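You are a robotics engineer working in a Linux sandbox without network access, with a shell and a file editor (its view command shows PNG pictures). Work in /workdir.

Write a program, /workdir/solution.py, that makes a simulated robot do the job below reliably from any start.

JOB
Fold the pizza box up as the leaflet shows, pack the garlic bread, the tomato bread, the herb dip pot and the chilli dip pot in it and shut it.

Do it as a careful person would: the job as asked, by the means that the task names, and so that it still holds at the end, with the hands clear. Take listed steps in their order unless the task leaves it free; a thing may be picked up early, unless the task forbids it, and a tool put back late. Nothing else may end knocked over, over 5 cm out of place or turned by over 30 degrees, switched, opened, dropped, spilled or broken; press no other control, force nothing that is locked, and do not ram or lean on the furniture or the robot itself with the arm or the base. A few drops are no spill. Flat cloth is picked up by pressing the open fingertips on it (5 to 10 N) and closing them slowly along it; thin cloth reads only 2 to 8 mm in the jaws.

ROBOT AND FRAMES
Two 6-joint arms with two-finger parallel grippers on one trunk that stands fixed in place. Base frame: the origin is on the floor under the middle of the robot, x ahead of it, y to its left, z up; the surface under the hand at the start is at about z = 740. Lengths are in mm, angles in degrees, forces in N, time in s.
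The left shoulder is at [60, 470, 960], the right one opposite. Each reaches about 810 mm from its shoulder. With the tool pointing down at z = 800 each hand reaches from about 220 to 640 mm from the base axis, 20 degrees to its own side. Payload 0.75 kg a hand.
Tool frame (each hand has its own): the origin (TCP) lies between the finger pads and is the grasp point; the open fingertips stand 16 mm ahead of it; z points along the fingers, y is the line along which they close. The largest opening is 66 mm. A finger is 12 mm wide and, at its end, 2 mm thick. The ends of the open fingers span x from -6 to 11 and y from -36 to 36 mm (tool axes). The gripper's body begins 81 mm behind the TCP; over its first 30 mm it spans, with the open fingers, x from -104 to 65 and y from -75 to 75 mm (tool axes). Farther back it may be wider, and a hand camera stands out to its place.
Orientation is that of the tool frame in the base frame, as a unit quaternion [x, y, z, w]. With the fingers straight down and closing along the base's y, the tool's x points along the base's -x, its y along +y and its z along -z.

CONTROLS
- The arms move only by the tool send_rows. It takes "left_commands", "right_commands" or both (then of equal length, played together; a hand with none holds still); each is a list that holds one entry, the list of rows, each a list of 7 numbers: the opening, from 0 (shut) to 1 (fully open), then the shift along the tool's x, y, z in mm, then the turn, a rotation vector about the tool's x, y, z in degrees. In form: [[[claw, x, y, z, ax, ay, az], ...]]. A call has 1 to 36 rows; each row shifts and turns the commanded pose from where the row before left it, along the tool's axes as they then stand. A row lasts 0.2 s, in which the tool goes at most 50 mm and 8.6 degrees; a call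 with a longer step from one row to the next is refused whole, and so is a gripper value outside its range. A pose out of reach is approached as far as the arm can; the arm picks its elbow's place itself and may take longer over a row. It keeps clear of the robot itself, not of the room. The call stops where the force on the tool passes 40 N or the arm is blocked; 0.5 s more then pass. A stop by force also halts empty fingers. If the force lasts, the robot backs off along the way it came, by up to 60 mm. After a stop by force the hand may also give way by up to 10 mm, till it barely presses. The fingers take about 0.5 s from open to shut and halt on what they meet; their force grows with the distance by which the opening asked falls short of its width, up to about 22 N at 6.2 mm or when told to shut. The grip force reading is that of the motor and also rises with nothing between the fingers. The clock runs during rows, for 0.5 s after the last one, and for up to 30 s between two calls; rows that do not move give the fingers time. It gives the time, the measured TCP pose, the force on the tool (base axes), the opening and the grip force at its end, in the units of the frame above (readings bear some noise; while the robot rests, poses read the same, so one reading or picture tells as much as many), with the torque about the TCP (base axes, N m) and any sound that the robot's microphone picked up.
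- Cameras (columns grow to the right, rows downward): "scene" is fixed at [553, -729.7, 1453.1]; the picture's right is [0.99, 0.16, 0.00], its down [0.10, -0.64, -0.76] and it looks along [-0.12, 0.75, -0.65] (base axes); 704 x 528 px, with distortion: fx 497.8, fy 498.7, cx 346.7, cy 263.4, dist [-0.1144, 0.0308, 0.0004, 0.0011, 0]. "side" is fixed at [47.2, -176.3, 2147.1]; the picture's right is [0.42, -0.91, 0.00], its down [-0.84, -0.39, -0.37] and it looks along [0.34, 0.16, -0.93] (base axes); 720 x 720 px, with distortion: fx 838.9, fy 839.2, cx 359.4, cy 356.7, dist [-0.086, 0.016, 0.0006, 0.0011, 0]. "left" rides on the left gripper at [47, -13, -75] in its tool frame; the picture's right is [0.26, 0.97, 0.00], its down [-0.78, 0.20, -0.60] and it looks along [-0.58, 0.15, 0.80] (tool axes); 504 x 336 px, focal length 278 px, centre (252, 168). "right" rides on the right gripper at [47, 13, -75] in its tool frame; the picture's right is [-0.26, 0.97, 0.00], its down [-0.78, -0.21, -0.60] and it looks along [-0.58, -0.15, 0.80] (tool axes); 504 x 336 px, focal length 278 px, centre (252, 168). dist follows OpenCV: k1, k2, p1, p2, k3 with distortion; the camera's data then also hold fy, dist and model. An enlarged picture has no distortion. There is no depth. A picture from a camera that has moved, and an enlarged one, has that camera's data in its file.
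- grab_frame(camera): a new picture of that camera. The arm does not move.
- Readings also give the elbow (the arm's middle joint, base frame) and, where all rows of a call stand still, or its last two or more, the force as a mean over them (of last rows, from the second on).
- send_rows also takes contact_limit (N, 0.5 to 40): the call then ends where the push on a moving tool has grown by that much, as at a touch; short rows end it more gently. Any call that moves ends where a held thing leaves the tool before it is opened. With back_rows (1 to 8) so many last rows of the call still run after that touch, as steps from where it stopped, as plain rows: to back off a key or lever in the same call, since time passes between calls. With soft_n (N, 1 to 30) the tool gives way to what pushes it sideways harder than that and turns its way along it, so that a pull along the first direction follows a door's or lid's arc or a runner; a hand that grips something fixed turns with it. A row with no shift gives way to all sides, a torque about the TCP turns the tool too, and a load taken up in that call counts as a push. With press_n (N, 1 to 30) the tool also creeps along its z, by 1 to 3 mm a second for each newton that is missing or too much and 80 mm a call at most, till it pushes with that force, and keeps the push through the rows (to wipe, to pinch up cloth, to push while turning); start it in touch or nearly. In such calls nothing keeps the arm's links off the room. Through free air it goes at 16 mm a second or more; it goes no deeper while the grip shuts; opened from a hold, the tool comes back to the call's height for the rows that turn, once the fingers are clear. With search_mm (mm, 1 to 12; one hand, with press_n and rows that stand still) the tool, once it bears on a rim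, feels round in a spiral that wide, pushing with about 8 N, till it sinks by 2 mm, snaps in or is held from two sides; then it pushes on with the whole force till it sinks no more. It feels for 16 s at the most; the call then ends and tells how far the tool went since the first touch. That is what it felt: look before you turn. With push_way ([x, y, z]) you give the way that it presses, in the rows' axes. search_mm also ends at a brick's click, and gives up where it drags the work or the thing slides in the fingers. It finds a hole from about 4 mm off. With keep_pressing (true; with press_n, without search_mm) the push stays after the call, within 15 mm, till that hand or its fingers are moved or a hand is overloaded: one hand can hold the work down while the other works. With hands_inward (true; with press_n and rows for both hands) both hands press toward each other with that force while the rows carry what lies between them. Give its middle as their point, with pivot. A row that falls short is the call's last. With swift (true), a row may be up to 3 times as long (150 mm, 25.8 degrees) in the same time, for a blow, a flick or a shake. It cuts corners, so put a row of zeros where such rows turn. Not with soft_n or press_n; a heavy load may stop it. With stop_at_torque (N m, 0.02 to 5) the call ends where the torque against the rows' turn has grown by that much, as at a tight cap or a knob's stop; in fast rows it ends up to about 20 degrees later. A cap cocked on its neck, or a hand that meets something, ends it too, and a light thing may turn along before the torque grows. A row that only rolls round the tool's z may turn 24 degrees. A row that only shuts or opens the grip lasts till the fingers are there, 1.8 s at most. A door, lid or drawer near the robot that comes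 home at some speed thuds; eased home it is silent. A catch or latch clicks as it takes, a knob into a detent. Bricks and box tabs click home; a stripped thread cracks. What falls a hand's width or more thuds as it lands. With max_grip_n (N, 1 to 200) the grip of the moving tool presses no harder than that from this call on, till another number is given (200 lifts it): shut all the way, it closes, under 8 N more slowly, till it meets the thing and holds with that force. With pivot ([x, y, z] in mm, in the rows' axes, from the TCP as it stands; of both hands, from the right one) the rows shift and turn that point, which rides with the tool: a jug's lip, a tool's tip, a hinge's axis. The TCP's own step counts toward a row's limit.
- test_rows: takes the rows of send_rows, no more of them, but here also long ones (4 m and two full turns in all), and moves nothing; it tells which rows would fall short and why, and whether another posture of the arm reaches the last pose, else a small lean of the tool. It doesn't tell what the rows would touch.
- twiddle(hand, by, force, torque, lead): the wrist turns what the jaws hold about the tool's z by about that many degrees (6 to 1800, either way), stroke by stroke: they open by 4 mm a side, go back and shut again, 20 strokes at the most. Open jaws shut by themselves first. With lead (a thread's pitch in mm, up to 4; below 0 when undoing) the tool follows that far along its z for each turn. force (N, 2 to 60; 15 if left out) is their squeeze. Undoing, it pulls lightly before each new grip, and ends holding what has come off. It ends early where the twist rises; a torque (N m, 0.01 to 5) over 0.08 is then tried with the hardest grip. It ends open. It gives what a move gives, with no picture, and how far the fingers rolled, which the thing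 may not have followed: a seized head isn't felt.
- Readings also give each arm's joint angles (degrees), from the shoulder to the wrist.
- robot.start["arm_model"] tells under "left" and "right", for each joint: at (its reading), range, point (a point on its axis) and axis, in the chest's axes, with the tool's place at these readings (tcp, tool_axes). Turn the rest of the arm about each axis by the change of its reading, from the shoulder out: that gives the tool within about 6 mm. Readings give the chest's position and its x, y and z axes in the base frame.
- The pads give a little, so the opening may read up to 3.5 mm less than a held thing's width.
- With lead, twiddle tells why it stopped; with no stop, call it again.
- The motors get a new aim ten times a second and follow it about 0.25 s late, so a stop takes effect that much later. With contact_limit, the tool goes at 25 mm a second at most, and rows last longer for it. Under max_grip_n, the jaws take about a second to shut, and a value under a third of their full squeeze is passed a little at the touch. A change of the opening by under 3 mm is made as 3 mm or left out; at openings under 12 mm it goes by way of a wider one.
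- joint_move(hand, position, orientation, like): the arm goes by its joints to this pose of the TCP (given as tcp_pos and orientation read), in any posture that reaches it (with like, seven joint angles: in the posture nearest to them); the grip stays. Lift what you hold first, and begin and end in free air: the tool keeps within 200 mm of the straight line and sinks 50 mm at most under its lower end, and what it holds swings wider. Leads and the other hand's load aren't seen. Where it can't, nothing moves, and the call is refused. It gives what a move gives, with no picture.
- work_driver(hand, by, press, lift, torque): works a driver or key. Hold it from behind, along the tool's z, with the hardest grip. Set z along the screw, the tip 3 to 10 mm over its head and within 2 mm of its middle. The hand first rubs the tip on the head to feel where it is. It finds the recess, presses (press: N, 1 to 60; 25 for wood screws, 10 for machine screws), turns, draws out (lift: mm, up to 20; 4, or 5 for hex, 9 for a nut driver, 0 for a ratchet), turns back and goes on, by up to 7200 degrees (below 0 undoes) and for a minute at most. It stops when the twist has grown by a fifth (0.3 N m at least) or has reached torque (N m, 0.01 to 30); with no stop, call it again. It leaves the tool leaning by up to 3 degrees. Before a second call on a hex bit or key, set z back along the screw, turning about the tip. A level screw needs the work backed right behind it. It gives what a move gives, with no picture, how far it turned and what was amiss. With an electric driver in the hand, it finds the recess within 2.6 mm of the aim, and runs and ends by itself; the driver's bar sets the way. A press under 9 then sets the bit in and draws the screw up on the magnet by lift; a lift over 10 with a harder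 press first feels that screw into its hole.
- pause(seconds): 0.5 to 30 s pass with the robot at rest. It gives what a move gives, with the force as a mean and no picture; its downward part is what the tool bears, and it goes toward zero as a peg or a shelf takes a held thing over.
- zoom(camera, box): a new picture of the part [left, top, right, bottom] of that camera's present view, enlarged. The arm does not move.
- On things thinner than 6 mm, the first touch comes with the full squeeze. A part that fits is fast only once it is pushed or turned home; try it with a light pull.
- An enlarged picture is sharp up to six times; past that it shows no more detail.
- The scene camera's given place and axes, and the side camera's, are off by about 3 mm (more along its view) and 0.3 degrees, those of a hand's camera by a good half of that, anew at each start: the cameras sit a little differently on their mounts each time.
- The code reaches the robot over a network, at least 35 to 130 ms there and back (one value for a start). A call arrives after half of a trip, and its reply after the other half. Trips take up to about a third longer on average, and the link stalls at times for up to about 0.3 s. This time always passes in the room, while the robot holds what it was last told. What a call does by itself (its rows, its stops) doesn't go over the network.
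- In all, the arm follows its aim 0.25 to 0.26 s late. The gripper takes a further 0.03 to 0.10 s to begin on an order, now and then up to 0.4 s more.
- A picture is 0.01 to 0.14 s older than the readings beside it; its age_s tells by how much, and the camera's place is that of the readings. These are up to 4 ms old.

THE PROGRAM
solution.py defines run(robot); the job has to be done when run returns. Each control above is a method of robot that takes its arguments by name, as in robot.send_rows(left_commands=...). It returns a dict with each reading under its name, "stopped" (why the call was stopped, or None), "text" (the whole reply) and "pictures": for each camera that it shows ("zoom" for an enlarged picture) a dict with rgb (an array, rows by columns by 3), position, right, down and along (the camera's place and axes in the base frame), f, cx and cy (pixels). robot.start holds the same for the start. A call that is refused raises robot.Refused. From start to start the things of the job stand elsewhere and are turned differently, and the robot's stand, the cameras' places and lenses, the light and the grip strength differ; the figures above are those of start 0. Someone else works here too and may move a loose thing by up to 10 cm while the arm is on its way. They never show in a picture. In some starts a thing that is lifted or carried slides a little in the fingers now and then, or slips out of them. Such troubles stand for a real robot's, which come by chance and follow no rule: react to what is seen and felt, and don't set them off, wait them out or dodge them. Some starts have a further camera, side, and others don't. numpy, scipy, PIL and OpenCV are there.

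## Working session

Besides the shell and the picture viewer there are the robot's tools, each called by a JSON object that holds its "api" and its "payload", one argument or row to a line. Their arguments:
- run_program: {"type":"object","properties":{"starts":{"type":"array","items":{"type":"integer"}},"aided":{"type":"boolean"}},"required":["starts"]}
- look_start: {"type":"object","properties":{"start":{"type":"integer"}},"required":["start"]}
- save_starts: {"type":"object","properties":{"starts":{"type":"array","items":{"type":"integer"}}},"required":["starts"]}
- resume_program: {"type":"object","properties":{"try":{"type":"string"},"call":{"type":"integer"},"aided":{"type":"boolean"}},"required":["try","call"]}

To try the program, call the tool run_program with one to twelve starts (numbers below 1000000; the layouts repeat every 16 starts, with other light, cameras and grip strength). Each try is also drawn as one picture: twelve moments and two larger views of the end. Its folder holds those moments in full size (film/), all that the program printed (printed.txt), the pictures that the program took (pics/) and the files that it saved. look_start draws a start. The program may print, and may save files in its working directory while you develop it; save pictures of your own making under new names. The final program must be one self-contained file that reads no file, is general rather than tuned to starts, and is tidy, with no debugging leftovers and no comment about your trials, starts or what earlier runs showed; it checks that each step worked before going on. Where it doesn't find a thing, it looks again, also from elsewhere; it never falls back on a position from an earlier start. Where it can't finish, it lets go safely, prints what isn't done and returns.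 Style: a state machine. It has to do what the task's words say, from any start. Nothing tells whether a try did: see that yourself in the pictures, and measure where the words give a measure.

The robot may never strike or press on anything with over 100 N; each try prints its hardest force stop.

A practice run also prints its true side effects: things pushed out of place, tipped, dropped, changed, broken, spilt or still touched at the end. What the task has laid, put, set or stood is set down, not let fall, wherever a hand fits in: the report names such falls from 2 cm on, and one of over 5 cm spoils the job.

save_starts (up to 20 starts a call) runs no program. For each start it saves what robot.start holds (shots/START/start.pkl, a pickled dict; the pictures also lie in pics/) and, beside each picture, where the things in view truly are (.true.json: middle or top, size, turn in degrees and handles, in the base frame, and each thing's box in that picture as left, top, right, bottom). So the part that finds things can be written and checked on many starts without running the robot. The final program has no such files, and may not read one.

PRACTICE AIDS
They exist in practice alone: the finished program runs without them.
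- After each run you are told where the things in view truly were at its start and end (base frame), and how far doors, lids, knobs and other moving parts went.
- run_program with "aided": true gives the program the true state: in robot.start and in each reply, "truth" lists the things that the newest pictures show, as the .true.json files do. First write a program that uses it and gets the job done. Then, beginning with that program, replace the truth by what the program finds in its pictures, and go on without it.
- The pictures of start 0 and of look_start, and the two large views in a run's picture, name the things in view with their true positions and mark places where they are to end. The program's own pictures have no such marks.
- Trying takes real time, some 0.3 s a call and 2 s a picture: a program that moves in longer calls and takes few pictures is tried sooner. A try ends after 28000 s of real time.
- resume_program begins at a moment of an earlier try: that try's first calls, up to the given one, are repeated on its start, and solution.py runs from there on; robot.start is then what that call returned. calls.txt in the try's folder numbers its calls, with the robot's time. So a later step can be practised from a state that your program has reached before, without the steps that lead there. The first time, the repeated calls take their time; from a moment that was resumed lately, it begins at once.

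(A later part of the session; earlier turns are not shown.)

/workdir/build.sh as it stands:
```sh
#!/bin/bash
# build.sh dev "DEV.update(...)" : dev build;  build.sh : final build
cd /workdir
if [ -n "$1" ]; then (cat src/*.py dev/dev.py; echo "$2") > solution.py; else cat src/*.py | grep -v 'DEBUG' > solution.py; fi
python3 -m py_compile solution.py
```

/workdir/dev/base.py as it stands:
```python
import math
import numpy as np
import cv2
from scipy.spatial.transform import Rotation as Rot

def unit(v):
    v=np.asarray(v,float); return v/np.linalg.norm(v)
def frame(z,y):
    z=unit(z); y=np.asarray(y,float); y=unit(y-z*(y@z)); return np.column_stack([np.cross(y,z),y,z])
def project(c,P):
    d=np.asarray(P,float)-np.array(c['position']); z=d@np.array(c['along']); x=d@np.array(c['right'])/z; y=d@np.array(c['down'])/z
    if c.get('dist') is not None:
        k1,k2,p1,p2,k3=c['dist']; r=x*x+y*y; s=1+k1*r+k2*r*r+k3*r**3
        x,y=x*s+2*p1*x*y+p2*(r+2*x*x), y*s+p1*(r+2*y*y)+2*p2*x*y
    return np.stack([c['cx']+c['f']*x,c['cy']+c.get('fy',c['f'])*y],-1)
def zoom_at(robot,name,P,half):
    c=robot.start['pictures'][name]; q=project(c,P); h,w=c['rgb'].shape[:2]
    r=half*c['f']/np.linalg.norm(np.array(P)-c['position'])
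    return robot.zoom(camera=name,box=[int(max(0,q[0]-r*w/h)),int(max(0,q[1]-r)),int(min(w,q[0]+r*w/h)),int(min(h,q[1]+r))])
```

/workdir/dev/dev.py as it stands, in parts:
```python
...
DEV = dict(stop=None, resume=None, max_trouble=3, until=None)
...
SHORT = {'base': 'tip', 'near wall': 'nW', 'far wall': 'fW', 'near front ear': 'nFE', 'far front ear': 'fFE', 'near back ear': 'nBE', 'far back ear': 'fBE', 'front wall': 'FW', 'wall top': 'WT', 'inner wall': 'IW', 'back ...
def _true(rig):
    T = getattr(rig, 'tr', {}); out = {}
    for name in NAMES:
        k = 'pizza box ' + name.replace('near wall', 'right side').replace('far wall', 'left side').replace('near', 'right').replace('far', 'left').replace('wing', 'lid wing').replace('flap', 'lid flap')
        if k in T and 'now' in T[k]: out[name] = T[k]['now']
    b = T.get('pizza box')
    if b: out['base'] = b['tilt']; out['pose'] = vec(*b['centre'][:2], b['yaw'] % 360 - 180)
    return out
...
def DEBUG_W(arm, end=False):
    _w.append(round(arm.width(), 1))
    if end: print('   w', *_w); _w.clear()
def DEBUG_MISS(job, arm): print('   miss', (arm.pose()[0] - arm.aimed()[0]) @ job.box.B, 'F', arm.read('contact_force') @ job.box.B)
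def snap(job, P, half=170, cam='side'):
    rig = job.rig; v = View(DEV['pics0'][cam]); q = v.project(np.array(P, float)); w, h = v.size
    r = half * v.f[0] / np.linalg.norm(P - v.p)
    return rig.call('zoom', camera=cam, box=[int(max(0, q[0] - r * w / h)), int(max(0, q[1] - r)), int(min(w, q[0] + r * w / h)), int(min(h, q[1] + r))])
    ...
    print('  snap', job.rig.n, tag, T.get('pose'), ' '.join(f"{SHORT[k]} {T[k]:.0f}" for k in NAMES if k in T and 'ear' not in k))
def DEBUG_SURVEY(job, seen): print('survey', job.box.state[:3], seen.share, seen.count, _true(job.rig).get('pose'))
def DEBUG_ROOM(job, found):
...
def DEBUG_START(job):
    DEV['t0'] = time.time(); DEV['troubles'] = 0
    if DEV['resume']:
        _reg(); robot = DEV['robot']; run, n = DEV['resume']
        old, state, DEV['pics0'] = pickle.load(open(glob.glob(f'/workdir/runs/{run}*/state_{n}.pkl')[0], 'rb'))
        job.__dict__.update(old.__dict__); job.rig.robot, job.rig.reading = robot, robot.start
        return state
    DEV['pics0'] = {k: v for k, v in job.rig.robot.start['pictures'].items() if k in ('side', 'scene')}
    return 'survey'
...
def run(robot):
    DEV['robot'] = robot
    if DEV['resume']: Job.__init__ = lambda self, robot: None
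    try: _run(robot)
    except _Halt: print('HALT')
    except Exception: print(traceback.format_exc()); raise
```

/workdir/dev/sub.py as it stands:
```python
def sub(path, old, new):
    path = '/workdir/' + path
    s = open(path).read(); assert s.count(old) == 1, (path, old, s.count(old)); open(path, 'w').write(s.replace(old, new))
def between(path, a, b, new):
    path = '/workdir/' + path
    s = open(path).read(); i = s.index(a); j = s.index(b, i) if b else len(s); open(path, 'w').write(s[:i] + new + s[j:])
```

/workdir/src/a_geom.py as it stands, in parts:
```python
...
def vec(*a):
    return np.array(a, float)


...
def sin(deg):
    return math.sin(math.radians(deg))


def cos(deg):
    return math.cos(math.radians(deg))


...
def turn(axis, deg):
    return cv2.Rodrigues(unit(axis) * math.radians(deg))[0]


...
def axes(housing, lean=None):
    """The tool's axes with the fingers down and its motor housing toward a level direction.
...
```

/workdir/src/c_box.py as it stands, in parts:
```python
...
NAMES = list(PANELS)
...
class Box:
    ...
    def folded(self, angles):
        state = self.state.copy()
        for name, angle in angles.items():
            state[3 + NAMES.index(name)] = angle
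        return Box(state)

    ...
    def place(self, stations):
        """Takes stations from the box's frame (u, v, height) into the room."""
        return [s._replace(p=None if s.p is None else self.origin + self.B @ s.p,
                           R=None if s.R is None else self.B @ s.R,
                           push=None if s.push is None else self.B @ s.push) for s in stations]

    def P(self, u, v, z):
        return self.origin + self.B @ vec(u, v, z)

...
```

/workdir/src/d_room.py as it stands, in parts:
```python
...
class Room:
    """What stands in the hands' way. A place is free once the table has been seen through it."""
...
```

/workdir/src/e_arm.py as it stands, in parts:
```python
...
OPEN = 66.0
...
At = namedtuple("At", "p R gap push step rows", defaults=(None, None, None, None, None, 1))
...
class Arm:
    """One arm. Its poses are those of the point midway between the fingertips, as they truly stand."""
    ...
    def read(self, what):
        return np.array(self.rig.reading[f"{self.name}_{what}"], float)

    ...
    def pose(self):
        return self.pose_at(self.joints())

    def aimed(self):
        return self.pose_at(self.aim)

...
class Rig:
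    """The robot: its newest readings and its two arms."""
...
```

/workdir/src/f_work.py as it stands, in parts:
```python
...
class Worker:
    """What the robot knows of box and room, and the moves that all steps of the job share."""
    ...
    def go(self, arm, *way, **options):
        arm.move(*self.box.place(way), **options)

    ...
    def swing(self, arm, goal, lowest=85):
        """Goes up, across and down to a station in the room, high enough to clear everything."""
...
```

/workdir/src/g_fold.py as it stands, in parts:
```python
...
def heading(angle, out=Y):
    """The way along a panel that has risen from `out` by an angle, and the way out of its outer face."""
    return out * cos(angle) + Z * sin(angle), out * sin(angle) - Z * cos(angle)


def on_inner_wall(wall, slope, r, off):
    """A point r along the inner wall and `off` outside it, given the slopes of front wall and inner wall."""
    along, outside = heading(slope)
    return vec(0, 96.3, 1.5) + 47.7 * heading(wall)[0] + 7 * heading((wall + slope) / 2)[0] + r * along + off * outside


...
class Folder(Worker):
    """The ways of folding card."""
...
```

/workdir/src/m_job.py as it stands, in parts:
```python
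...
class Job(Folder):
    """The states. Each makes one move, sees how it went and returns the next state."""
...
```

```bash
cd /workdir && python3 - <<'EOF'
exec(open('/workdir/dev/sub.py').read())
sub('dev/dev.py', "job.rig.robot, job.rig.reading = robot, robot.start\n", "job.rig.robot, job.rig.reading = robot, robot.start\n        r = Room(); job.room.x, job.room.y, job.room.z = r.x, r.y, r.z\n")
EOF
cat > dev/dry.py <<'EOF'
"""dry run of the planning from a saved state: dry.py run call [until]"""
import sys, os, glob, time
os.makedirs('/tmp/dry', exist_ok=True); os.chdir('/tmp/dry')
__name__ = 'devmod'
for f in sorted(glob.glob('/workdir/src/*.py')) + ['/workdir/dev/dev.py']: exec(compile(open(f).read(), f, 'exec'))
def print(*a, **k): builtins.print(*a)
DEV.update(resume=(sys.argv[1], int(sys.argv[2])), until=(sys.argv[3:] or [None])[0], max_trouble=0)
class Robot:
    class Refused(Exception): pass
    start = dict(time_s=0)
def call(self, control, **kw):
    self.n += 1
    if control == 'send_rows':
        for k, v in kw.items():
            if k.endswith('commands'):
                rows = np.array(v[0]); assert len(rows) <= 36 and np.linalg.norm(rows[:, 1:4], axis=1).max() <= 50 and np.linalg.norm(rows[:, 4:], axis=1).max() <= 8.6
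        self.reading['time_s'] += 0.2 * len(rows) + 0.5
    return dict(stopped=None, text='')
Rig.call = call
Arm.joints = lambda self: self.aim
def width(self):
    st = [f.name for f in traceback.extract_stack()]
    return self.gap if self.gap > 0 else 45 if 'pack' in st and 'slide_box' not in st else 50 if 'pry' in st else 8
Arm.width = width
Arm.read = lambda self, what: np.zeros(3)
def look(self, arm, leeway=4):
    self.rig.n += 1; self.box = self.box.folded({k: v[0] for k, v in self.unsure.items()}); self.unsure = {}
Worker.look = look
Job.find_thing = lambda self, *a: True
_tabs = Folder.press_tabs_home
Folder.press_tabs_home = lambda self: _tabs(self) or True
DEBUG_SNAP = DEBUG_MISS = DEBUG_W = lambda *a: None
def DEBUG_STATE(job, state):
    print(f"== {state} @{job.rig.n} t={job.rig.reading['time_s']:.0f} cpu={time.time() - DEV['t0']:.0f}", job.box.state[:3])
    if state == DEV['until']: raise _Halt
if os.environ.get('EXTRA'): exec(open(os.environ['EXTRA']).read())
run(Robot())
EOF
python3 dev/dry.py 065_start0 232
```

```text
== raise_walls @232 t=0 cpu=0 [376.9 229.    1.9]
   swing right 9.199241638183594
== raise_walls @245 t=27 cpu=0 [376.9 229.    1.9]
== raise_walls @256 t=40 cpu=0 [376.9 229.    1.9]
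== fold_ears @256 t=40 cpu=0 [376.9 229.    1.9]
== raise_front @256 t=40 cpu=0 [376.9 229.    1.9]
== raise_front @271 t=60 cpu=0 [376.9 229.    1.9]
slide [376.9 229.    1.9] to [375. 110.   0.]
== raise_front @293 t=103 cpu=1 [375. 110.   0.]
== lock_front @293 t=103 cpu=1 [375. 110.   0.]
   posture right 8 4
   swing right 9.199241638183594
== raise_lid @320 t=159 cpu=1 [375. 110.   0.]
== raise_lid @337 t=187 cpu=1 [375. 110.   0.]
   pinch the flap 8
   pinch the flap 8
   swing left 12.612712860107422
== fold_wings @354 t=225 cpu=1 [375. 110.   0.]
== fold_wings @364 t=242 cpu=1 [375. 110.   0.]
== fold_wings @374 t=258 cpu=1 [375. 110.   0.]
   posture right 11 0
== fold_wings @389 t=283 cpu=1 [375. 110.   0.]
   posture right 6 0
== fold_wings @399 t=305 cpu=1 [375. 110.   0.]
== fold_wings @409 t=327 cpu=1 [375. 110.   0.]
   posture right 5 10
== fold_wings @424 t=344 cpu=1 [375. 110.   0.]
   posture right 12 19
== fold_wings @434 t=367 cpu=2 [375. 110.   0.]
== fold_wings @444 t=388 cpu=2 [375. 110.   0.]
   swing right 9.199241638183594
   pinch the wing 8
== fold_wings @462 t=427 cpu=2 [375. 110.   0.]
== pack @466 t=434 cpu=2 [375. 110.   0.]
   swing right 9.199241638183594
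== pack @480 t=459 cpu=2 [375. 110.   0.]
== pack @493 t=481 cpu=2 [375. 110.   0.]
   posture right 11 9
== pack @507 t=509 cpu=2 [375. 110.   0.]
== pack @520 t=530 cpu=2 [375. 110.   0.]
== shut @520 t=530 cpu=2 [375. 110.   0.]
slide [375. 110.   0.] to [375. 200.   0.]
   swing right 9.199241638183594
   pinch the front wall 8
   pinch the front wall 8
While shutting the lid: the left arm has no room for its move
   at posture_for < hover < press_lid_shut < shut
HALT
```

```bash
cd /workdir; ./build.sh dev "DEV.update(until='shut', max_trouble=0, resume=('065_start0',232))"
```

```text
(no output)
```

{"api": "resume_program", "payload": {
  "try": "065_start0",
  "call": 232,
  "aided": true
}}

```text
start 0: the program ran to its end; ended at 676 s after 64 calls; force stops 0; side effects: pizza is still touched; pizza front is still touched; pizza inner is still touched; picture: runs/068_start0/film.png
truly, at the start (base frame, mm): pizza box middle [421.0, 93.0, 741.0], turned 170.0 degrees; garlic bread middle [545.0, 350.0, 750.0], turned -57.0 degrees; pizza box inside top [421.0, 91.0, 743.0], turned 170.0 degrees; tomato bread middle [670.0, 433.0, 750.0], turned -63.0 degrees; herb dip pot middle [491.0, -306.0, 751.0], turned -114.0 degrees; chilli dip pot middle [623.0, -308.0, 751.0], turned -76.0 degrees; pizza box right front ear middle [328.0, 233.0, 741.0], turned to -0.0 degrees (shut 90.0, open 0.0); pizza box front wall middle [441.0, 212.0, 741.0], turned to -0.0 degrees (shut 90.0, open 0.0); pizza box wall top middle [446.0, 239.0, 741.0], turned to -0.0 degrees (shut 90.0, open 0.0); pizza box inner wall middle [450.0, 265.0, 741.0], turned to 0.0 degrees (shut 90.0, open 0.0); pizza box right side middle [307.0, 112.0, 741.0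], turned to 0.0 degrees (shut 90.0, open 0.0); pizza box lid middle [382.0, -140.0, 741.0], turned to 0.0 degrees (shut 90.0, open 0.0); pizza box right lid wing middle [277.0, -126.0, 741.0], turned to 0.0 degrees (shut 90.0, open 0.0); pizza box back wall middle [401.0, -26.0, 741.0], turned to -0.0 degrees (shut 90.0, open 0.0); pizza box right back ear middle [287.0, -7.0, 741.0], turned to 0.0 degrees (shut 90.0, open 0.0); pizza box lid flap middle [364.0, -250.0, 741.0], turned to 0.0 degrees (shut 90.0, open 0.0)
truly, at the end (base frame, mm): pizza box middle [378.0, 100.0, 741.0], turned -179.0 degrees; garlic bread middle [545.0, 350.0, 750.0], turned -57.0 degrees; pizza box inside top [378.0, 99.0, 743.0], turned -179.0 degrees; tomato bread middle [670.0, 433.0, 750.0], turned -63.0 degrees; herb dip pot middle [491.0, -306.0, 751.0], turned -114.0 degrees; chilli dip pot middle [623.0, -308.0, 751.0], turned -76.0 degrees; pizza box inner wall middle [377.0, 182.0, 775.0], turned to 116.6 degrees (shut 90.0, open 0.0); pizza box wall top middle [376.0, 195.0, 792.0], turned to 34.0 degrees (shut 90.0, open 0.0); pizza box front wall middle [376.0, 197.0, 766.0], turned to 89.5 degrees (shut 90.0, open 0.0); pizza box back wall middle [381.0, -20.0, 741.0], turned to 0.1 degrees (shut 90.0, open 0.0); pizza box left front ear middle [441.0, 195.0, 768.0], turned to 89.5 degrees (shut 90.0, open 0.0); pizza box right front ear middle [312.0, 193.0, 768.0], turned to 89.5 degrees (shut 90.0, open 0.0); pizza box right back ear middle [314.0, 4.0, 767.0], turned to 85.6 degrees (shut 90.0, open 0.0); pizza box left back ear middle [446.0, 8.0, 767.0], turned to 88.3 degrees (shut 90.0, open 0.0); pizza box right side middle [285.0, 99.0, 766.0], turned to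 85.8 degrees (shut 90.0, open 0.0); pizza box left side middle [472.0, 102.0, 766.0], turned to 85.8 degrees (shut 90.0, open 0.0)
truly, parts that move: pizza box right front ear turns from 90 (shut) to 0 (open) degrees: -0 at the start, -0 to 91.8 on the way, 89.5 at the end; pizza box front wall turns from 90 (shut) to 0 (open) degrees: -0 at the start, -2.4 to 90.7 on the way, 89.5 at the end; pizza box wall top turns from 90 (shut) to 0 (open) degrees: -0 at the start, -0.1 to 34 on the way, 34 at the end; pizza box inner wall turns from 90 (shut) to 0 (open) degrees: 0 at the start, -0.1 to 116.6 on the way, 116.6 at the end; pizza box right side turns from 90 (shut) to 0 (open) degrees: 0 at the start, 0 to 92 on the way, 85.8 at the end; pizza box lid turns from 90 (shut) to 0 (open) degrees: 0 at the start, -0.1 to 0 on the way, -0.1 at the end; pizza box right lid wing turns from 90 (shut) to 0 (open) degrees: 0 at the start, 0 to 0.3 on the way, 0.3 at the end; pizza box back wall turns from 90 (shut) to 0 (open) degrees: -0 at the start, -0.1 to 0.1 on the way, 0.1 at the end
While locking the inner wall: the inner wall has not gone in
HALT
```

```bash
cd /workdir; cat $(ls -d runs/* | tail -1)/log.txt
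```

```text
== raise_walls @232 t=537 real=0
   swing right 9.199241638183594
  look 236 l 0.65/22 [376.2 230.3   1.8] err [ 2.2  3.3 -0.2] 
   w 3.6
  look 246 l 0.96/186 [378.3 230.7   2.6] err [ 3.3  2.7 -0.4] nW 84/82
== raise_walls @246 t=572 real=16
== fold_ears @246 t=572 real=16
== raise_front @246 t=572 real=16
  look 248 l 0.97/32 [378.9 231.3   2.7] err [ 3.9  3.3 -0.3] 
   w 58.8 58.5 57.7 48.4 47.3 47.3
  look 264 l 0.98/175 [379.  223.    2.5] err [ 4.   2.  -0.5] WT 6/5 IW 14/14
== raise_front @264 t=601 real=32
slide [379.  223.    2.5] to [375. 110.   0.]
  look 266 l 0.98/40 [377.7 223.9   2.6] err [ 2.7  2.9 -0.4] 
  look 272 l 0.98/180 [381.5 103.9   1.1] err [2.5 1.9 0.1] 
  look 277 l 0.97/29 [382.2 105.    1.2] err [3.2 3.  0.2] 
   w 2.8
  look 288 l 0.90/104 [380.9 102.6   1.2] err [2.9 1.6 0.2] FW 49 WT 9/8 IW 16/16
== raise_front @288 t=660 real=69
== lock_front @288 t=660 real=69
  look 290 l 0.96/25 [380.9 102.6   1.5] err [2.9 1.6 0.5] 
   w 22.4
While locking the inner wall: the inner wall has not gone in
   at roll_front < lock_front
  snap 296 trouble [378. 100.   1.] tip 0 fW 86 FW 90 WT 34 IW 117 BW 0
HALT
```

```bash
cd /workdir; ls runs/068_start0/pics | tail -8; sed -n '/^def roll_in/,/^def lidlog/p' exp/lib.py; sed -n '/^def nudge/,/^def roll_over/p' exp/lib.py;  grep -l "roll_in" exp/e*.py; python3 - <<'EOF'
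import cv2,glob,numpy as np
fs=sorted(glob.glob('/workdir/runs/068_start0/pics/*zoom*.png'))[-2:]
ims=[cv2.imread(f) for f in fs]; ims=[cv2.resize(i,(int(i.shape[1]*560/i.shape[0]),560)) for i in ims]
cv2.imwrite('/tmp/a.png',np.hstack(ims))
EOF
```

```text
336_left.json
336_left.png
338_left.json
338_left.png
344_zoom.json
344_zoom.png
345_zoom.json
345_zoom.png
def roll_in(L, f, log, fw=80, r0=33, r1=33, last=240):
    rig = L.rig; log()
    a0=now(rig,'front wall',50); ps0=a0+now(rig,'wall top',9)+now(rig,'inner wall',15)
    R=choose(L,across(f.V),lambda R:[(f.P(0,150,80),R),(f.P(0,90,20),R)])
    R0=R; R=turn(f.U,-15)@R; y=R[:,1]*np.sign(R[:,1]@f.V)
    def st(a,ps,gap=None,F=0,dv=0):
        if ps<=105: e=chain(a,ps,47.7,1.5)+vec(9+dv,-12)
        else: e=chain(a,ps,np.interp(ps,[180,240],[r0,r1]),2.5)+vec(4*max(sin(ps),0)+3*np.clip((230-ps)/40,0,1),0)
        if gap is None: gap=min(66,(98.5+25*cos(a)-e[0])/(y@f.V))
        return At(f.P(0,*e)+y*gap/2,R,gap,push=F*(-sin(ps)*f.V+cos(ps)*Z))
    L.swing_to(st(a0,ps0,50,0,10).p+50*Z,R,50); L.move(st(a0,ps0,50,0,10))
    way=[(a0,ps0,50),(65,85,50,1),(75,105,50,1),(fw,120,60,2),(fw,135,66,2),(fw,150,66,2),(fw,165,66,3),(fw,180,66,4),(fw,195,56,4),(fw,210,None,5),(fw+3,225,None,5),(88,last,None,5)]
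    L.move(*[st(*x) for x in way],step=6); print(log())
    return R0
def lidlog(rig, f, P=None):
def nudge(arm, f, s, v, log, to=97):
    out = s * f.U; h = f.P(s * 91.5, v, 1.5)
    def pt(a): return h + out * (48 * cos(a) + 1.5) + Z * 34 - out * 20
    R = choose(arm, across(out), lambda R: [(pt(55), R), (pt(to), R), (pt(55) + 50 * Z, R)])
    arm.swing_to(pt(55) + 50 * Z, R, 40); arm.move(At(pt(55)), At(pt(to), step=6)); a = log()
    arm.move(At(pt(60), step=1.5)); arm.shift(50 * Z); print('nudged', a, '->', log())
def roll_over(L, f, log, fw=87):
exp/e19.py
exp/e23.py
```

View /tmp/a.png

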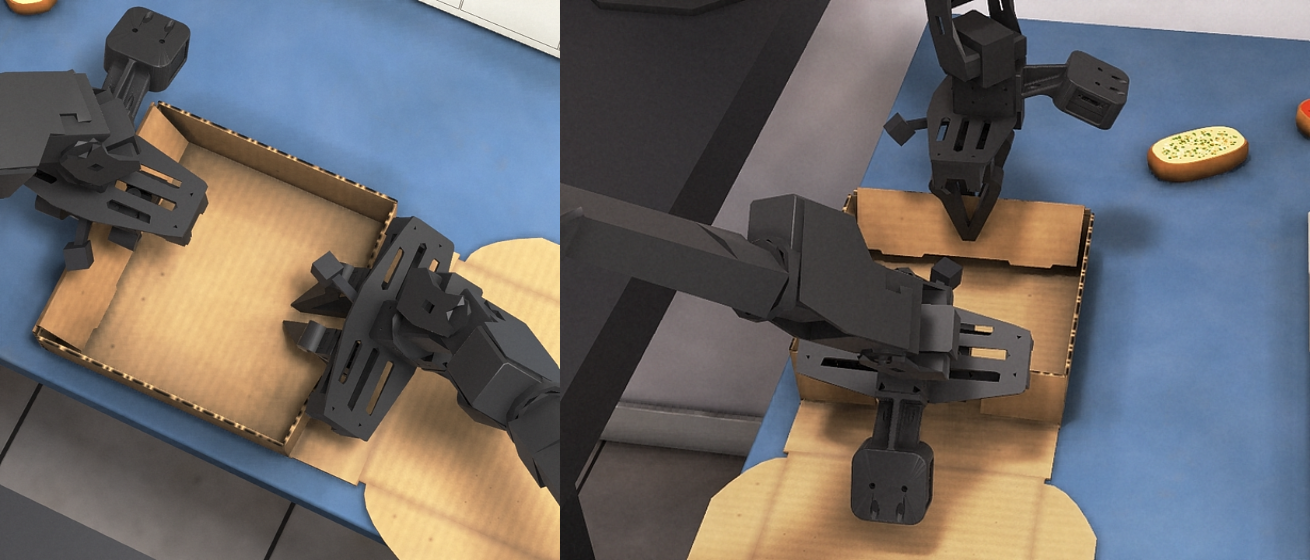

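```bash
cd /workdir; cat exp/e19.py | tail -22; echo ------; cat exp/e23.py | tail -32; for r in $(grep -l "roll_in(" runs/0[3-5]*/solution.py); do d=$(dirname $r); if tail -40 $r | grep -q roll_in; then echo $d; tail -14 $d/printed.txt | cut -c1-170; fi; done; tail -3 runs/068_start0/calls.txt; tail -12 runs/068_start0/calls.txt
```

```text
    R=choose(L,across(f.V),lambda R:[(f.P(0,150,80),R),(f.P(0,90,20),R)])
    R0=R; R=turn(f.U,-15)@R; y=R[:,1]*np.sign(R[:,1]@f.V)
    def st(a,ps,gap=None,F=0,dv=0):
        if ps<=105: e=chain(a,ps,47.7,1.5)+vec(9+dv,-12)
        else: e=chain(a,ps,33,2.5)+vec(4*max(sin(ps),0)+3*np.clip((230-ps)/40,0,1),0)
        if gap is None: gap=min(66,(98.5+25*cos(a)-e[0])/(y@f.V))
        return At(f.P(0,*e)+y*gap/2,R,gap,push=F*(-sin(ps)*f.V+cos(ps)*Z))
    L.swing_to(st(a0,ps0,50,0,10).p+50*Z,R,50); L.move(st(a0,ps0,50,0,10))
    way=[(a0,ps0,50),(65,85,50,1),(75,105,50,1),(fw,120,60,2),(fw,135,66,2),(fw,150,66,2),(fw,165,66,3),(fw,180,66,4),(fw,195,56,4),(fw,210,None,5),(fw+3,225,None,5),(88,240,None,5)]
    L.move(*[st(*x) for x in way],step=6); print(log())
    return R0
def run(robot):
    job=load(robot,'036','front'); rig=job.rig; L,Rt=job.left,job.right
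    f=Fr(*look(rig,job.origin,150,'side')); log=lambda: front(rig,f)
    R=roll_in(L,f,log); save(job,'in')
    def st(tag): print(tag,L.pose()[0]@f.B-f.O@f.B,L.read('gripper_width'),L.read('finger_force'),L.read('contact_force')@f.B,log())
    L.move(At(f.P(0,81,14),R,34,NO_PUSH,rows=4),At(f.P(0,81,8),R,34,NO_PUSH,rows=3)); st('low')
    L.move(At(f.P(0,90,8),R,0,rows=6),At(rows=3)); st('squeeze'); L.raw_view()
    L.move(At(f.P(0,93,8),push=5*Z,rows=4)); st('lift')
    L.move(At(push=NO_PUSH,rows=4)); st('none')
    L.grip(40,3); L.shift(70*Z); print('off',log())
    save(job,'locked')
------
def run(robot):
    job=load(robot,'036','front'); rig=job.rig; L,Rt=job.left,job.right
    f=Fr(*look(rig,job.origin,150,'side')); log=lambda: front(rig,f)
    R=roll_in(L,f,log,r0=26,r1=36)
    def st(tag,A=L): print(tag,A.pose()[0]@f.B-f.O@f.B,L.read('gripper_width'),L.read('finger_force'),A.read('contact_force')@f.B,log())
    L.move(At(f.P(0,83,20),R,31,NO_PUSH,rows=4)); st('low')
    L.move(At(f.P(0,90,22),R,0,rows=6),At(rows=3)); st('squeeze')
    L.move(At(f.P(0,93,22),push=-25*Z,rows=4)); st('p25')
    for z in (19,16,13,10):
        L.move(At(f.P(0,93,z),push=-30*Z,rows=3)); st(f'z{z}')
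    L.move(At(push=NO_PUSH,rows=4)); st('none')
    L.grip(40,3); L.shift(70*Z); print('off',log())
    save(job,'locked')
runs/037_start0
FW 87 74 76 ears 89 89 sides 89 89 @380,105,177
SAVED in call 402 t 823.5
low [ 2.2 83.8 13.7] 33.3 2.9 [-4.8  5.5  7. ] FW 91 71 76 ears 93 93 sides 88 88 @380,105,177
squeeze [ 3.8 95.6 12.5] 8.4 19.6 [ 2.8 -2.4 -1.7] FW 90 69 111 ears 90 90 sides 88 88 @381,105,176
lift [ 3.8 95.6 12.6] 8.4 19.8 [-1.3 -0.2 -5.9] FW 90 69 111 ears 90 90 sides 88 88 @381,105,176
none [ 4.1 95.6 12.5] 8.4 19.8 [ 2.4 -1.5  6.8] FW 90 69 111 ears 90 90 sides 88 88 @381,105,176
off FW 52 39 64 ears 88 88 sides 83 84 @381,105,176
SAVED locked call 415 t 835.7
runs/044_start0
FW 88 97 52 ears 90 90 sides 90 90 @380,105,177
low [ 1.1 85.6 23.7] 31.4 3.0 [-5.3  4.6  4.2] FW 89 96 45 ears 90 90 sides 90 90 @380,105,177
squeeze [ 1.3 91.6 24.4] 18.2 21.6 [ 4.9 -4.5 -4.6] FW 89 96 63 ears 90 90 sides 90 90 @380,105,177
p25 [ 1.3 91.9 24.1] 18.2 21.6 [ 5.3 -5.7 23.7] FW 89 96 63 ears 90 90 sides 90 90 @380,105,177
z19 [ 1.4 91.8 24. ] 18.2 20.9 [ 0.6 -2.3 30.8] FW 89 96 64 ears 90 90 sides 90 90 @380,105,177
z16 [ 1.4 91.9 24. ] 17.9 20.8 [-2.2 -1.5 33.3] FW 89 96 64 ears 90 90 sides 90 90 @380,105,177
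  STOP 833.2 stopped in row 3 (left hand): the force on the tool passed its limit at 40 N (the readings are from after the stop); the commanded pose is now the mea
z13 [ 1.2 91.7 24.3] 17.9 20.5 [0.7 1.4 0.7] FW 89 95 64 ears 90 90 sides 90 90 @381,105,177
  STOP 835.6 stopped in row 4 (left hand): the force on the tool passed its limit at 40 N (the readings are from after the stop); the commanded pose is now the mea
z10 [ 1.7 91.3 22.1] 18.5 21.7 [0.4 0.9 0.1] FW 89 95 65 ears 90 90 sides 90 90 @381,105,177
none [ 1.8 91.2 22.3] 18.5 21.5 [0.4 0.7 0.2] FW 89 94 66 ears 90 90 sides 90 90 @381,105,177
off FW 51 56 37 ears 89 89 sides 83 84 @381,112,177
SAVED locked call 423 t 841.7
294 676.2 s send_rows
295 676.3 s zoom
296 676.4 s zoom
285 653.9 s send_rows
286 655.7 s send_rows
287 659.5 s send_rows
288 659.6 s grab_frame
289 664.0 s send_rows
290 664.1 s grab_frame
291 665.4 s send_rows
292 666.6 s send_rows
293 673.0 s send_rows
294 676.2 s send_rows
295 676.3 s zoom
296 676.4 s zoom
```

```bash
cd /workdir; for e in 20 21 22 24 25; do echo "-- e$e"; sed -n '/^def run/,$p' exp/e$e.py | cut -c1-210; done; for d in runs/038* runs/04[1-3]* runs/04[5-6]*; do echo $d; tail -12 $d/printed.txt | cut -c1-150; done
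```

```text
-- e20
def run(robot):
    job=load(robot,'037','in'); rig=job.rig; L,Rt=job.left,job.right
    f=Fr(*look(rig,job.origin,150,'side')); log=lambda: front(rig,f)
    R=choose(L,across(f.V),lambda R:[(f.P(0,150,80),R),(f.P(0,90,20),R)])
    def st(tag): print(tag,L.pose()[0]@f.B-f.O@f.B,L.read('gripper_width'),L.read('finger_force'),L.read('contact_force')@f.B,log())
    L.move(At(f.P(0,81,20),R,34,NO_PUSH,rows=4)); st('low')
    L.move(At(f.P(0,90,20),R,0,rows=6),At(rows=3)); st('squeeze'); L.raw_view()
    L.move(At(f.P(0,92,20),push=-15*Z,rows=4)); st('p15')
    L.move(At(push=-28*Z,rows=4)); st('p28')
    for g in (16,12,8):
        L.grip(0,rows=3,max_grip_n=g); st(f'grip{g}')
    L.raw_view()
    L.move(At(push=NO_PUSH,rows=4),max_grip_n=200); st('none')
    L.grip(40,3); L.shift(70*Z); print('off',log())
    save(job,'locked')
-- e21
def run(robot):
    job=load(robot,'037','in'); rig=job.rig; L,Rt=job.left,job.right
    f=Fr(*look(rig,job.origin,150,'side')); log=lambda: front(rig,f)
    R=choose(L,across(f.V),lambda R:[(f.P(0,150,80),R),(f.P(0,90,20),R)])
    def st(tag): print(tag,L.pose()[0]@f.B-f.O@f.B,L.read('gripper_width'),L.read('finger_force'),L.read('contact_force')@f.B,log())
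    L.move(At(f.P(0,81,24),R,34,NO_PUSH,rows=4)); st('low')
    L.move(At(f.P(0,90,24),R,0,rows=6),At(rows=3)); st('squeeze')
    def tilt(th,h=25,gap=None,**k):
        A=turn(f.U,-th)@R; y=A[:,1]*np.sign(A[:,1]@f.V); g=10*cos(th)+h*sin(th)
        return At(f.P(0,95.5,24)-y*g/2,A,g if gap is None else gap,**k)
    L.move(At(push=-10*Z,rows=2))
    for th in (8,16,25,35):
        L.move(tilt(th,28,rows=4),At(rows=2)); st(f'tilt{th}')
    for P in (20,30):
        L.move(At(push=-P*Z,rows=4)); st(f'p{P}')
    L.grip(0,3); st('sq')
    L.move(At(push=NO_PUSH,rows=4),max_grip_n=200); st('none')
    L.grip(50,3); L.shift(70*Z); print('off',log())
    save(job,'locked')
-- e22
def run(robot):
    job=load(robot,'037','in'); rig=job.rig; L,Rt=job.left,job.right
    f=Fr(*look(rig,job.origin,150,'side')); log=lambda: front(rig,f)
    R=choose(L,across(f.V),lambda R:[(f.P(0,150,80),R),(f.P(0,90,20),R)])
    def st(tag,A=L): print(tag,A.pose()[0]@f.B-f.O@f.B,L.read('gripper_width'),L.read('finger_force'),A.read('contact_force')@f.B,log())
    L.move(At(f.P(0,81,24),R,34,NO_PUSH,rows=4)); st('low')
    L.move(At(f.P(0,90,24),R,0,rows=6),At(rows=3)); st('squeeze')
    L.grip(0,3,max_grip_n=12); st('loose')
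    leave(Rt,75)
    A=axes(f.V,-72*f.V)
    print(np.degrees(Rt.solve(f.P(-55,102,56),A)))
    Rt.shift(-80*f.V+40*Z); Rt.swing_to(f.P(-55,0,120),A,0); Rt.move(At(f.P(-55,102,72))); Rt.settle(); Rt.move(At(f.P(-55,102,58),step=3)); st('on',Rt); save(job,'on')
    for P in (8,16,24,32):
        Rt.move(At(push=-P*Z,rows=3),At(rows=2)); st(f'p{P}',Rt)
    L.grip(0,3,max_grip_n=200); st('sq',Rt)
    L.grip(14,3); st('14',Rt)
    leave(Rt,20); st('left')
    L.grip(50,3); L.shift(70*Z); print('off',log())
    save(job,'locked')
-- e24
def run(robot):
    job=load(robot,'043','locked'); rig=job.rig; L,Rt=job.left,job.right
    Rt.move(At(Rt.pose_at(Rt.aim)[0]+vec(0,-60,60))); job.home(Rt)
    f=Fr(*look(rig,job.origin,150,'side')); log=lambda: lidlog(rig,f)
    g=Fr(vec(410,140,TABLE),turn(Z,0)); carry(L,f,g); print(log()); f=Fr(*true_frame(rig))
    p=f.P(0,-150,3)
    hold(L,f,0,-150,choose(L,[(0.3*abs(l-40),axes(-f.V,l*f.V)) for l in (35,40,45)],lambda R:[(p,R),(p+70*Z,R)]),P=18,gap=10)
    print(np.degrees(L.aim))
    for name,h,out,Ln in (('flap',(0,-327.5),(0,-1),38.3),('near',(-87,-265),(-1,0),40),('far',(87,-265),(1,0),40)):
        key={'flap':'lid flap','near':'right lid wing','far':'left lid wing'}[name]
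        H=lambda: (f.P(*h,1.5),f.D(*out,0))
        print(name); pry2(Rt,f.P(*h,3),H()[1],Ln); print(log()); f=Fr(*true_frame(rig))
        clamp(Rt,*H(),Ln,now(rig,key,18),30 if name!='flap' else 8,log,deep=22); f=Fr(*true_frame(rig))
        if name!='flap':
            clamp(Rt,*H(),Ln,now(rig,key,38),54,log,deep=24,during=lambda at: rig.call('pause',seconds=9)); f=Fr(*true_frame(rig))
    leave(L); job.home(L,Rt); print(log()); look(rig,f.P(0,-130,0),230,'scene')
    save(job,'wings')
-- e25
def run(robot):
    job=load(robot,'045','wings'); rig=job.rig; L,Rt=job.left,job.right
    f=Fr(*look(rig,job.origin,150,'side')); log=lambda: lidlog(rig,f)
    R=choose(L,across(f.V),lambda R:[(f.P(0,93,25),R)])
    L.swing_to(f.P(0,93,80),R,40); L.move(At(f.P(0,93,25))); L.grip(0,max_grip_n=200); L.move(At(push=-6*Z))
    def fl(t,ph,r=14):
        c=lidpt(*split(t),183); return f.P(0,*(c+r*vec(-cos(ph),sin(ph))))
    R0=choose(Rt,across(f.V,(0,8,16)),lambda R:[(fl(0,60),turn(f.U,30)@R),(fl(70,70),turn(f.U,20)@R),(f.P(0,-96,215),turn(f.U,40)@R),(f.P(0,20,100),turn(f.U,45)@R)])
    A=lambda l: turn(f.U,l)@R0
    Rt.swing_to(fl(0,60,60),A(30),30); Rt.move(At(fl(0,60))); Rt.grip(0)
    Rt.move(*[At(fl(t,60+t/3),A(30-t/3)) for t in range(10,51,10)]); print(log())
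    def push(t,s,lean,d=-4):
        Rr=A(lean); y=Rr[:,1]*np.sign(Rr[:,1]@f.V); p=f.P(0,*lidpt(*split(t),s,0))
        return At(p+Rr[:,2]*20+y*(33-3),Rr,66)
    Rt.move(push(55,183,15)._replace(rows=4)); print(log())
    for t,lean in ((70,25),(85,35),(100,45),(115,50)):
        Rt.move(push(t,183,lean),step=10); print(t,Rt.read('contact_force')@f.B,log())
    save(job,'up')
runs/038_start0
low [ 0.5 85.1 22.2] 33.0 2.7 [-4.6  4.5  0.1] FW 88 70 73 ears 90 90 sides 87 87 @380,105,177
squeeze [ 1.9 95.6 21.9] 8.4 21.6 [ 3.2 -2.1 -4. ] FW 90 69 111 ears 90 90 sides 88 88 @381,105,176
p15 [ 1.9 95.8 21.8] 8.4 21.7 [ 0.3 -0.4 17. ] FW 90 69 111 ears 90 90 sides 88 88 @381,105,176
p28 [ 2.  95.8 21.6] 8.4 21.6 [ 2.9 -2.1 28. ] FW 90 70 111 ears 90 90 sides 88 88 @381,105,176
grip16 [ 1.1 95.7 17.3] 9.0 12.0 [ 4.4 -5.5 19.5] FW 90 70 110 ears 90 90 sides 88 88 @381,105,176
grip12 [ 1.  95.9 16.7] 8.7 11.5 [ 5.5 -4.6 17.4] FW 90 71 109 ears 90 90 sides 88 88 @381,105,176
grip8 [-1.4 96.  12.1] 9.2 8.5 [ 6.3 -7.9 10.8] FW 90 71 109 ears 90 90 sides 88 88 @381,105,176
none [-2.6 96.  14.7] 8.4 22.1 [-1.8 -1.1 -9.7] FW 90 69 111 ears 90 90 sides 88 88 @380,105,177
off FW 52 39 64 ears 88 88 sides 83 84 @380,105,177
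SAVED locked call 425 t 840.2
runs/041_start0
  File "<frozen runpy>", line 88, in _run_code
  File "solution.py", line 947, in run
    Rt.move(At(f.P(-60,20,80),A,0),At(f.P(-60,90,66))); Rt.settle(); Rt.move(At(f.P(-60,90,54),step=3)); st('on',Rt); save(job,'on')
    ~~~~~~~^^^^^^^^^^^^^^^^^^^^^^^^^^^^^^^^^^^^^^^^^^^
  File "solution.py", line 332, in move
    return self.rig.play({self: self.line(way, step, swing)}, **options)
                                ~~~~~~~~~^^^^^^^^^^^^^^^^^^
  File "solution.py", line 317, in line
    raise Trouble(f"the {self.name} arm cannot reach {np.round(p)}")
devmod.Trouble: the right arm cannot reach [321. 128. 820.]
runs/042_start0
on [-58.9  90.4  58.1] 11.8 4.5 [-1.9 -5.5  3. ] FW 90 63 109 ears 90 90 sides 88 88 @382,105,176
SAVED on call 420 t 850.3
  STOP 852.3 stopped in row 5 (left hand): the held thing left the tool; the commanded pose is now the measured one
p8 [-61.3  81.8  37. ] 12.0 3.3 [-1.3 -2.7 -0.2] FW 90 62 110 ears 90 90 sides 88 88 @382,104,176
p16 [-58.7  80.   34.2] 12.3 3.1 [ 3.7  8.8 16.6] FW 90 62 110 ears 90 90 sides 88 88 @382,104,176
p24 [-55.3  76.7  31.3] 12.3 3.5 [ 4.3  7.2 23.7] FW 90 62 110 ears 90 90 sides 88 88 @382,104,177
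p32 [-53.5  75.3  29.1] 12.3 3.6 [ 4.7  8.4 30.4] FW 90 62 110 ears 90 90 sides 88 88 @382,104,177
sq [-53.2  74.9  28.7] 8.4 13.4 [ 4.6  5.4 31.5] FW 90 63 117 ears 90 90 sides 88 88 @381,103,176
14 [-52.8  74.3  27.8] 14.8 1.3 [ 3.9  4.7 29.8] FW 89 60 106 ears 90 90 sides 88 88 @381,103,176
left [ 1.4 91.9 30.3] 14.8 2.7 [-1.  -0.2  0.6] FW 89 59 106 ears 90 90 sides 88 88 @380,103,176
off FW 62 41 72 ears 86 86 sides 85 85 @379,104,176
SAVED locked call 439 t 867.2
runs/043_start0
on [-57.4 102.2  59.2] 8.7 13.9 [-2.1 -7.7  5.1] FW 90 67 113 ears 90 90 sides 88 88 @385,107,177
SAVED on call 418 t 845.0
p8 [-58.1 102.3  57.8] 8.4 13.7 [3.8 6.8 8.8] FW 90 67 113 ears 90 90 sides 88 88 @385,106,177
p16 [-58.7 101.7  57.5] 8.4 13.2 [ 3.1  8.7 15.7] FW 90 67 113 ears 90 90 sides 88 88 @385,105,177
p24 [-59.  101.3  57.1] 8.7 13.6 [ 2.5  5.9 23.9] FW 90 69 111 ears 90 90 sides 88 88 @384,105,177
p32 [-59.  101.2  56.5] 8.7 13.5 [ 3.   6.1 31.3] FW 90 75 106 ears 90 90 sides 89 89 @384,105,177
sq [-58.8 100.7  56.1] 8.7 14.1 [ 1.6  8.4 32.9] FW 90 77 103 ears 90 90 sides 89 89 @384,105,177
  >> 854.2 heard: click, click
14 [-61.1 100.8  54.7] 13.7 0.1 [ 1.1  3.6 31.2] FW 91 80 99 ears 90 90 sides 89 89 @383,104,177
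left [ 4.5 94.7 29.7] 13.7 0.1 [ 2.8 -1.3 -1.9] FW 90 80 99 ears 90 90 sides 89 89 @383,104,177
off FW 90 80 99 ears 90 90 sides 89 89 @383,104,177
SAVED locked call 436 t 860.1
runs/045_start0
  roll w2.2 f21 M-2.63 F(17,8) BW -0 lid 0 flap 47 wings 141 1 @413,142,-179 t0
  off BW -0 lid 0 flap 47 wings 83 1 @413,143,-179 t0
far
lean 0.0 q [ 36.6  58.4  52.    4.1  68.  -57.6]
w65 f0 M-0.61 F(3,25) tip(-0.8,-2.0) | w62 f11 M-0.47 F(2,25) tip(-0.7,-2.1) | w62 | w61 | w59 | w52 | w42 | w42 f8 M0.18 F(10,14) tip(8.8,-0.8) | Non
BW -0 lid 0 flap 47 wings 83 26 @416,141,178 t0
  roll w2.2 f22 M-0.09 F(1,9) BW -0 lid 0 flap 47 wings 83 119 @416,141,178 t0
  off BW -0 lid 0 flap 47 wings 83 60 @416,140,178 t0
  roll w2.5 f22 M-5.40 F(1,18) BW -0 lid 0 flap 46 wings 83 139 @416,140,178 t0
  off BW -0 lid 0 flap 46 wings 83 81 @416,139,177 t0
BW ? lid ? flap 46 wings ? ? @416,139,177 t0
SAVED wings call 566 t 1092.7
runs/046_start0
BW ? lid 15 flap 30 wings 83 81 sides 89 89 @416,138,177 t1
BW ? lid 22 flap 116 wings 83 81 sides 89 89 @417,139,178 t0
70 [-3.1 -5.2  3. ] BW ? lid 50 flap 103 wings 83 81 sides 89 89 @417,139,178 t0
85 [-3.4 -6.7  1.5] BW ? lid 65 flap 83 wings 83 81 sides 89 89 @417,139,178 t0
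100 [-4.5 -6.4  0.1] BW ? lid 78 flap 71 wings 83 81 sides 89 89 @417,139,178 t0
115 [-5.3 -7.7  0.3] BW 4 lid ? flap ? wings 83 81 sides 89 89 @417,139,178 t0
SAVED up call 593 t 1117.2
```

```bash
cd /workdir; python3 - <<'EOF'
exec(open('/workdir/dev/sub.py').read())
sub('dev/dev.py', "        return state\n    DEV['pics0']", "        if 'exp' in DEV: DEV['exp'](job); raise _Halt\n        return state\n    DEV['pics0']")
sub('dev/dev.py', "def DEBUG_SURVEY", '''def tell(job, tag, arm=None, at=(0, 60, 30), half=150, cams=('side',)):
    T = {}
    for cam in cams: snap(job, job.box.P(*at), half, cam); T.update(_true(job.rig))
    s = f"{job.rig.n} {tag} {T.get('pose')} " + ' '.join(f"{SHORT[k]} {T[k]:.0f}" for k in NAMES if k in T and abs(T[k]) > 0.6)
    if arm: s += f" | p{(arm.pose()[0] - job.box.origin) @ job.box.B} d{(arm.pose()[0] - arm.aimed()[0]) @ job.box.B} w{arm.width()} F{(arm.read('contact_force') @ job.box.B).round()}"
    print(s)
def DEBUG_SURVEY''')
EOF
cat > exp/x1.py <<'EOF'
def pushing(R, wall, slope, gap=None, force=0, clear=0, r=33):
    if slope <= 105:
        tip = on_inner_wall(wall, slope, 47.7, 1.5) + vec(0, 9 + clear, -12)
    else:
        slack = 4 * max(sin(slope), 0) + 3 * np.clip((230 - slope) / 40, 0, 1)
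        tip = on_inner_wall(wall, slope, r, 2.5) + (slack + clear) * Y
    gap = gap or min(OPEN, (98.5 + 25 * cos(wall) - tip[1]) / cos(15))
    return At(tip + heading(-15)[0] * gap / 2, turn(X, -15) @ R, gap, -force * heading(slope)[1])
def exp(self):
    arm = self.left; R = axes(X)
    first = pushing(R, self.box['front wall'], 74, 50, 0, 10)
    self.swing(arm, self.box.place([first._replace(p=first.p + 50 * Z)])[0]); self.go(arm, first)
    tell(self, 'start', arm)
    for st in [(49, 74, 50), (65, 85, 50, 1), (75, 105, 50, 1), (80, 120, 60, 2), (80, 135, 66, 2), (80, 150, 66, 2), (80, 165, 66, 3), (80, 180, 66, 4), (80, 195, 56, 4), (80, 210, None, 5), (83, 225, None, 5), (88, 240, None, 5)]:
        self.go(arm, pushing(R, *st), step=6)
        if st[1] >= 120: tell(self, st, arm)
DEV.update(exp=exp, resume=('068_start0', 288))
EOF
./build.sh dev "$(cat exp/x1.py)"
```

```text
(no output)
```

{"api": "resume_program", "payload": {
  "try": "068_start0",
  "call": 288,
  "aided": true
}}

```text
start 0: the program ran to its end; ended at 679 s after 24 calls; force stops 0; side effects: pizza is still touched; pizza inner is still touched; picture: runs/069_start0/film.png
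truly, at the start (base frame, mm): pizza box middle [421.0, 93.0, 741.0], turned 170.0 degrees; garlic bread middle [545.0, 350.0, 750.0], turned -57.0 degrees; pizza box inside top [421.0, 91.0, 743.0], turned 170.0 degrees; tomato bread middle [670.0, 433.0, 750.0], turned -63.0 degrees; herb dip pot middle [491.0, -306.0, 751.0], turned -114.0 degrees; chilli dip pot middle [623.0, -308.0, 751.0], turned -76.0 degrees; pizza box right front ear middle [328.0, 233.0, 741.0], turned to -0.0 degrees (shut 90.0, open 0.0); pizza box front wall middle [441.0, 212.0, 741.0], turned to -0.0 degrees (shut 90.0, open 0.0); pizza box wall top middle [446.0, 239.0, 741.0], turned to -0.0 degrees (shut 90.0, open 0.0); pizza box inner wall middle [450.0, 265.0, 741.0], turned to 0.0 degrees (shut 90.0, open 0.0); pizza box right side middle [307.0, 112.0, 741.0], turned to 0.0 degrees (shut 90.0, open 0.0); pizza box lid middle [382.0, -140.0, 741.0], turned to 0.0 degrees (shut 90.0, open 0.0); pizza box right lid wing middle [277.0, -126.0, 741.0], turned to 0.0 degrees (shut 90.0, open 0.0); pizza box back wall middle [401.0, -26.0, 741.0], turned to -0.0 degrees (shut 90.0, open 0.0); pizza box right back ear middle [287.0, -7.0, 741.0], turned to 0.0 degrees (shut 90.0, open 0.0); pizza box lid flap middle [364.0, -250.0, 741.0], turned to 0.0 degrees (shut 90.0, open 0.0)
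truly, at the end (base frame, mm): pizza box middle [378.0, 100.0, 741.0], turned -179.0 degrees; garlic bread middle [545.0, 350.0, 750.0], turned -57.0 degrees; pizza box inside top [378.0, 99.0, 743.0], turned -179.0 degrees; tomato bread middle [670.0, 433.0, 750.0], turned -63.0 degrees; herb dip pot middle [491.0, -306.0, 751.0], turned -114.0 degrees; chilli dip pot middle [623.0, -308.0, 751.0], turned -76.0 degrees; pizza box inner wall middle [377.0, 178.0, 777.0], turned to 108.3 degrees (shut 90.0, open 0.0); pizza box wall top middle [376.0, 195.0, 793.0], turned to 31.0 degrees (shut 90.0, open 0.0); pizza box front wall middle [376.0, 197.0, 766.0], turned to 90.6 degrees (shut 90.0, open 0.0); pizza box back wall middle [381.0, -20.0, 741.0], turned to 0.1 degrees (shut 90.0, open 0.0); pizza box left front ear middle [441.0, 194.0, 768.0], turned to 91.4 degrees (shut 90.0, open 0.0); pizza box right front ear middle [312.0, 192.0, 768.0], turned to 91.4 degrees (shut 90.0, open 0.0); pizza box right back ear middle [313.0, 4.0, 768.0], turned to 85.6 degrees (shut 90.0, open 0.0); pizza box left back ear middle [447.0, 8.0, 768.0], turned to 88.3 degrees (shut 90.0, open 0.0); pizza box right side middle [284.0, 99.0, 766.0], turned to 84.6 degrees (shut 90.0, open 0.0); pizza box left side middle [472.0, 102.0, 766.0], turned to 84.6 degrees (shut 90.0, open 0.0)
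truly, parts that move: pizza box right front ear turns from 90 (shut) to 0 (open) degrees: -0 at the start, -0 to 96.5 on the way, 91.4 at the end; pizza box front wall turns from 90 (shut) to 0 (open) degrees: -0 at the start, -2.4 to 91.2 on the way, 90.6 at the end; pizza box wall top turns from 90 (shut) to 0 (open) degrees: -0 at the start, -0.1 to 31 on the way, 31 at the end; pizza box inner wall turns from 90 (shut) to 0 (open) degrees: 0 at the start, -0.1 to 108.3 on the way, 108.3 at the end; pizza box right side turns from 90 (shut) to 0 (open) degrees: 0 at the start, 0 to 92 on the way, 84.6 at the end; pizza box lid turns from 90 (shut) to 0 (open) degrees: 0 at the start, -0.1 to 0 on the way, -0.1 at the end; pizza box right lid wing turns from 90 (shut) to 0 (open) degrees: 0 at the start, 0 to 0.3 on the way, 0.3 at the end; pizza box back wall turns from 90 (shut) to 0 (open) degrees: -0 at the start, -0.1 to 0.1 on the way, 0.1 at the end
HALT
```

```bash
cd /workdir; cat $(ls -d runs/* | tail -1)/log.txt
```

```text
291 start [378. 101.   1.] nW 82 fW 79 nFE 90 fFE 90 nBE 86 fBE 88 FW 50 WT 8 IW 16 | p[  1.1 189.1  71.2] d[1.1 0.4 0.7] w50.1 F[ 1. -2.  2.]
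296 (80, 120, 60, 2) [378. 100.   1.] nW 82 fW 79 nFE 90 fFE 90 nBE 86 fBE 88 FW 82 WT 11 IW 20 | p[  2.1 124.2  79.4] d[ 2.1 -0.2  1.9] w59.6 F[-4.  3.  2.]
298 (80, 135, 66, 2) [378. 100.   1.] nW 82 fW 79 nFE 90 fFE 90 nBE 86 fBE 88 FW 88 WT 11 IW 20 | p[  1.4 119.8  73.7] d[1.4 1.2 2. ] w65.8 F[-4.  4.  2.]
300 (80, 150, 66, 2) [378. 100.   1.] nW 82 fW 79 nFE 92 fFE 93 nBE 86 fBE 88 FW 91 WT 16 IW 28 | p[  1.6 111.   67.9] d[ 1.6 -0.2  3. ] w66.1 F[-4.  4.  5.]
302 (80, 165, 66, 3) [378. 100.   1.] nW 82 fW 79 nFE 96 fFE 94 nBE 86 fBE 88 FW 91 WT 24 IW 38 | p[  1.5 103.8  60.3] d[ 1.5 -1.7  3.5] w66.1 F[-3.  3.  7.]
304 (80, 180, 66, 4) [378. 100.   1.] nW 82 fW 79 nFE 96 fFE 95 nBE 86 fBE 88 FW 91 WT 28 IW 54 | p[  1.3 100.2  50.4] d[ 1.3 -1.8  2.6] w66.1 F[ 1. -0.  8.]
306 (80, 195, 56, 4) [378. 100.   1.] nW 82 fW 82 nFE 90 fFE 89 nBE 86 fBE 88 FW 88 WT 26 IW 84 | p[  0.9 100.   41.2] d[0.9 3.4 1.4] w56.8 F[0. 1. 6.]
308 (80, 210, None, 5) [378. 100.   1.] nW 83 fW 83 nFE 92 fFE 92 nBE 86 fBE 88 FW 91 WT 24 IW 99 | p[ 0.8 89.  37.4] d[0.8 2.3 3.6] w34.2 F[-1.  1. 12.]
310 (83, 225, None, 5) [378. 100.   1.] nW 84 fW 84 nFE 92 fFE 92 nBE 86 fBE 88 FW 91 WT 28 IW 104 | p[ 1.4 86.9 30.8] d[1.4 0.6 4.5] w31.9 F[-2. -1. 14.]
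312 (88, 240, None, 5) [378. 100.   1.] nW 85 fW 85 nFE 91 fFE 91 nBE 86 fBE 88 FW 91 WT 31 IW 108 | p[ 2.1 85.9 26.1] d[ 2.1 -0.1  5.9] w29.4 F[-3. -0. 16.]
HALT
```

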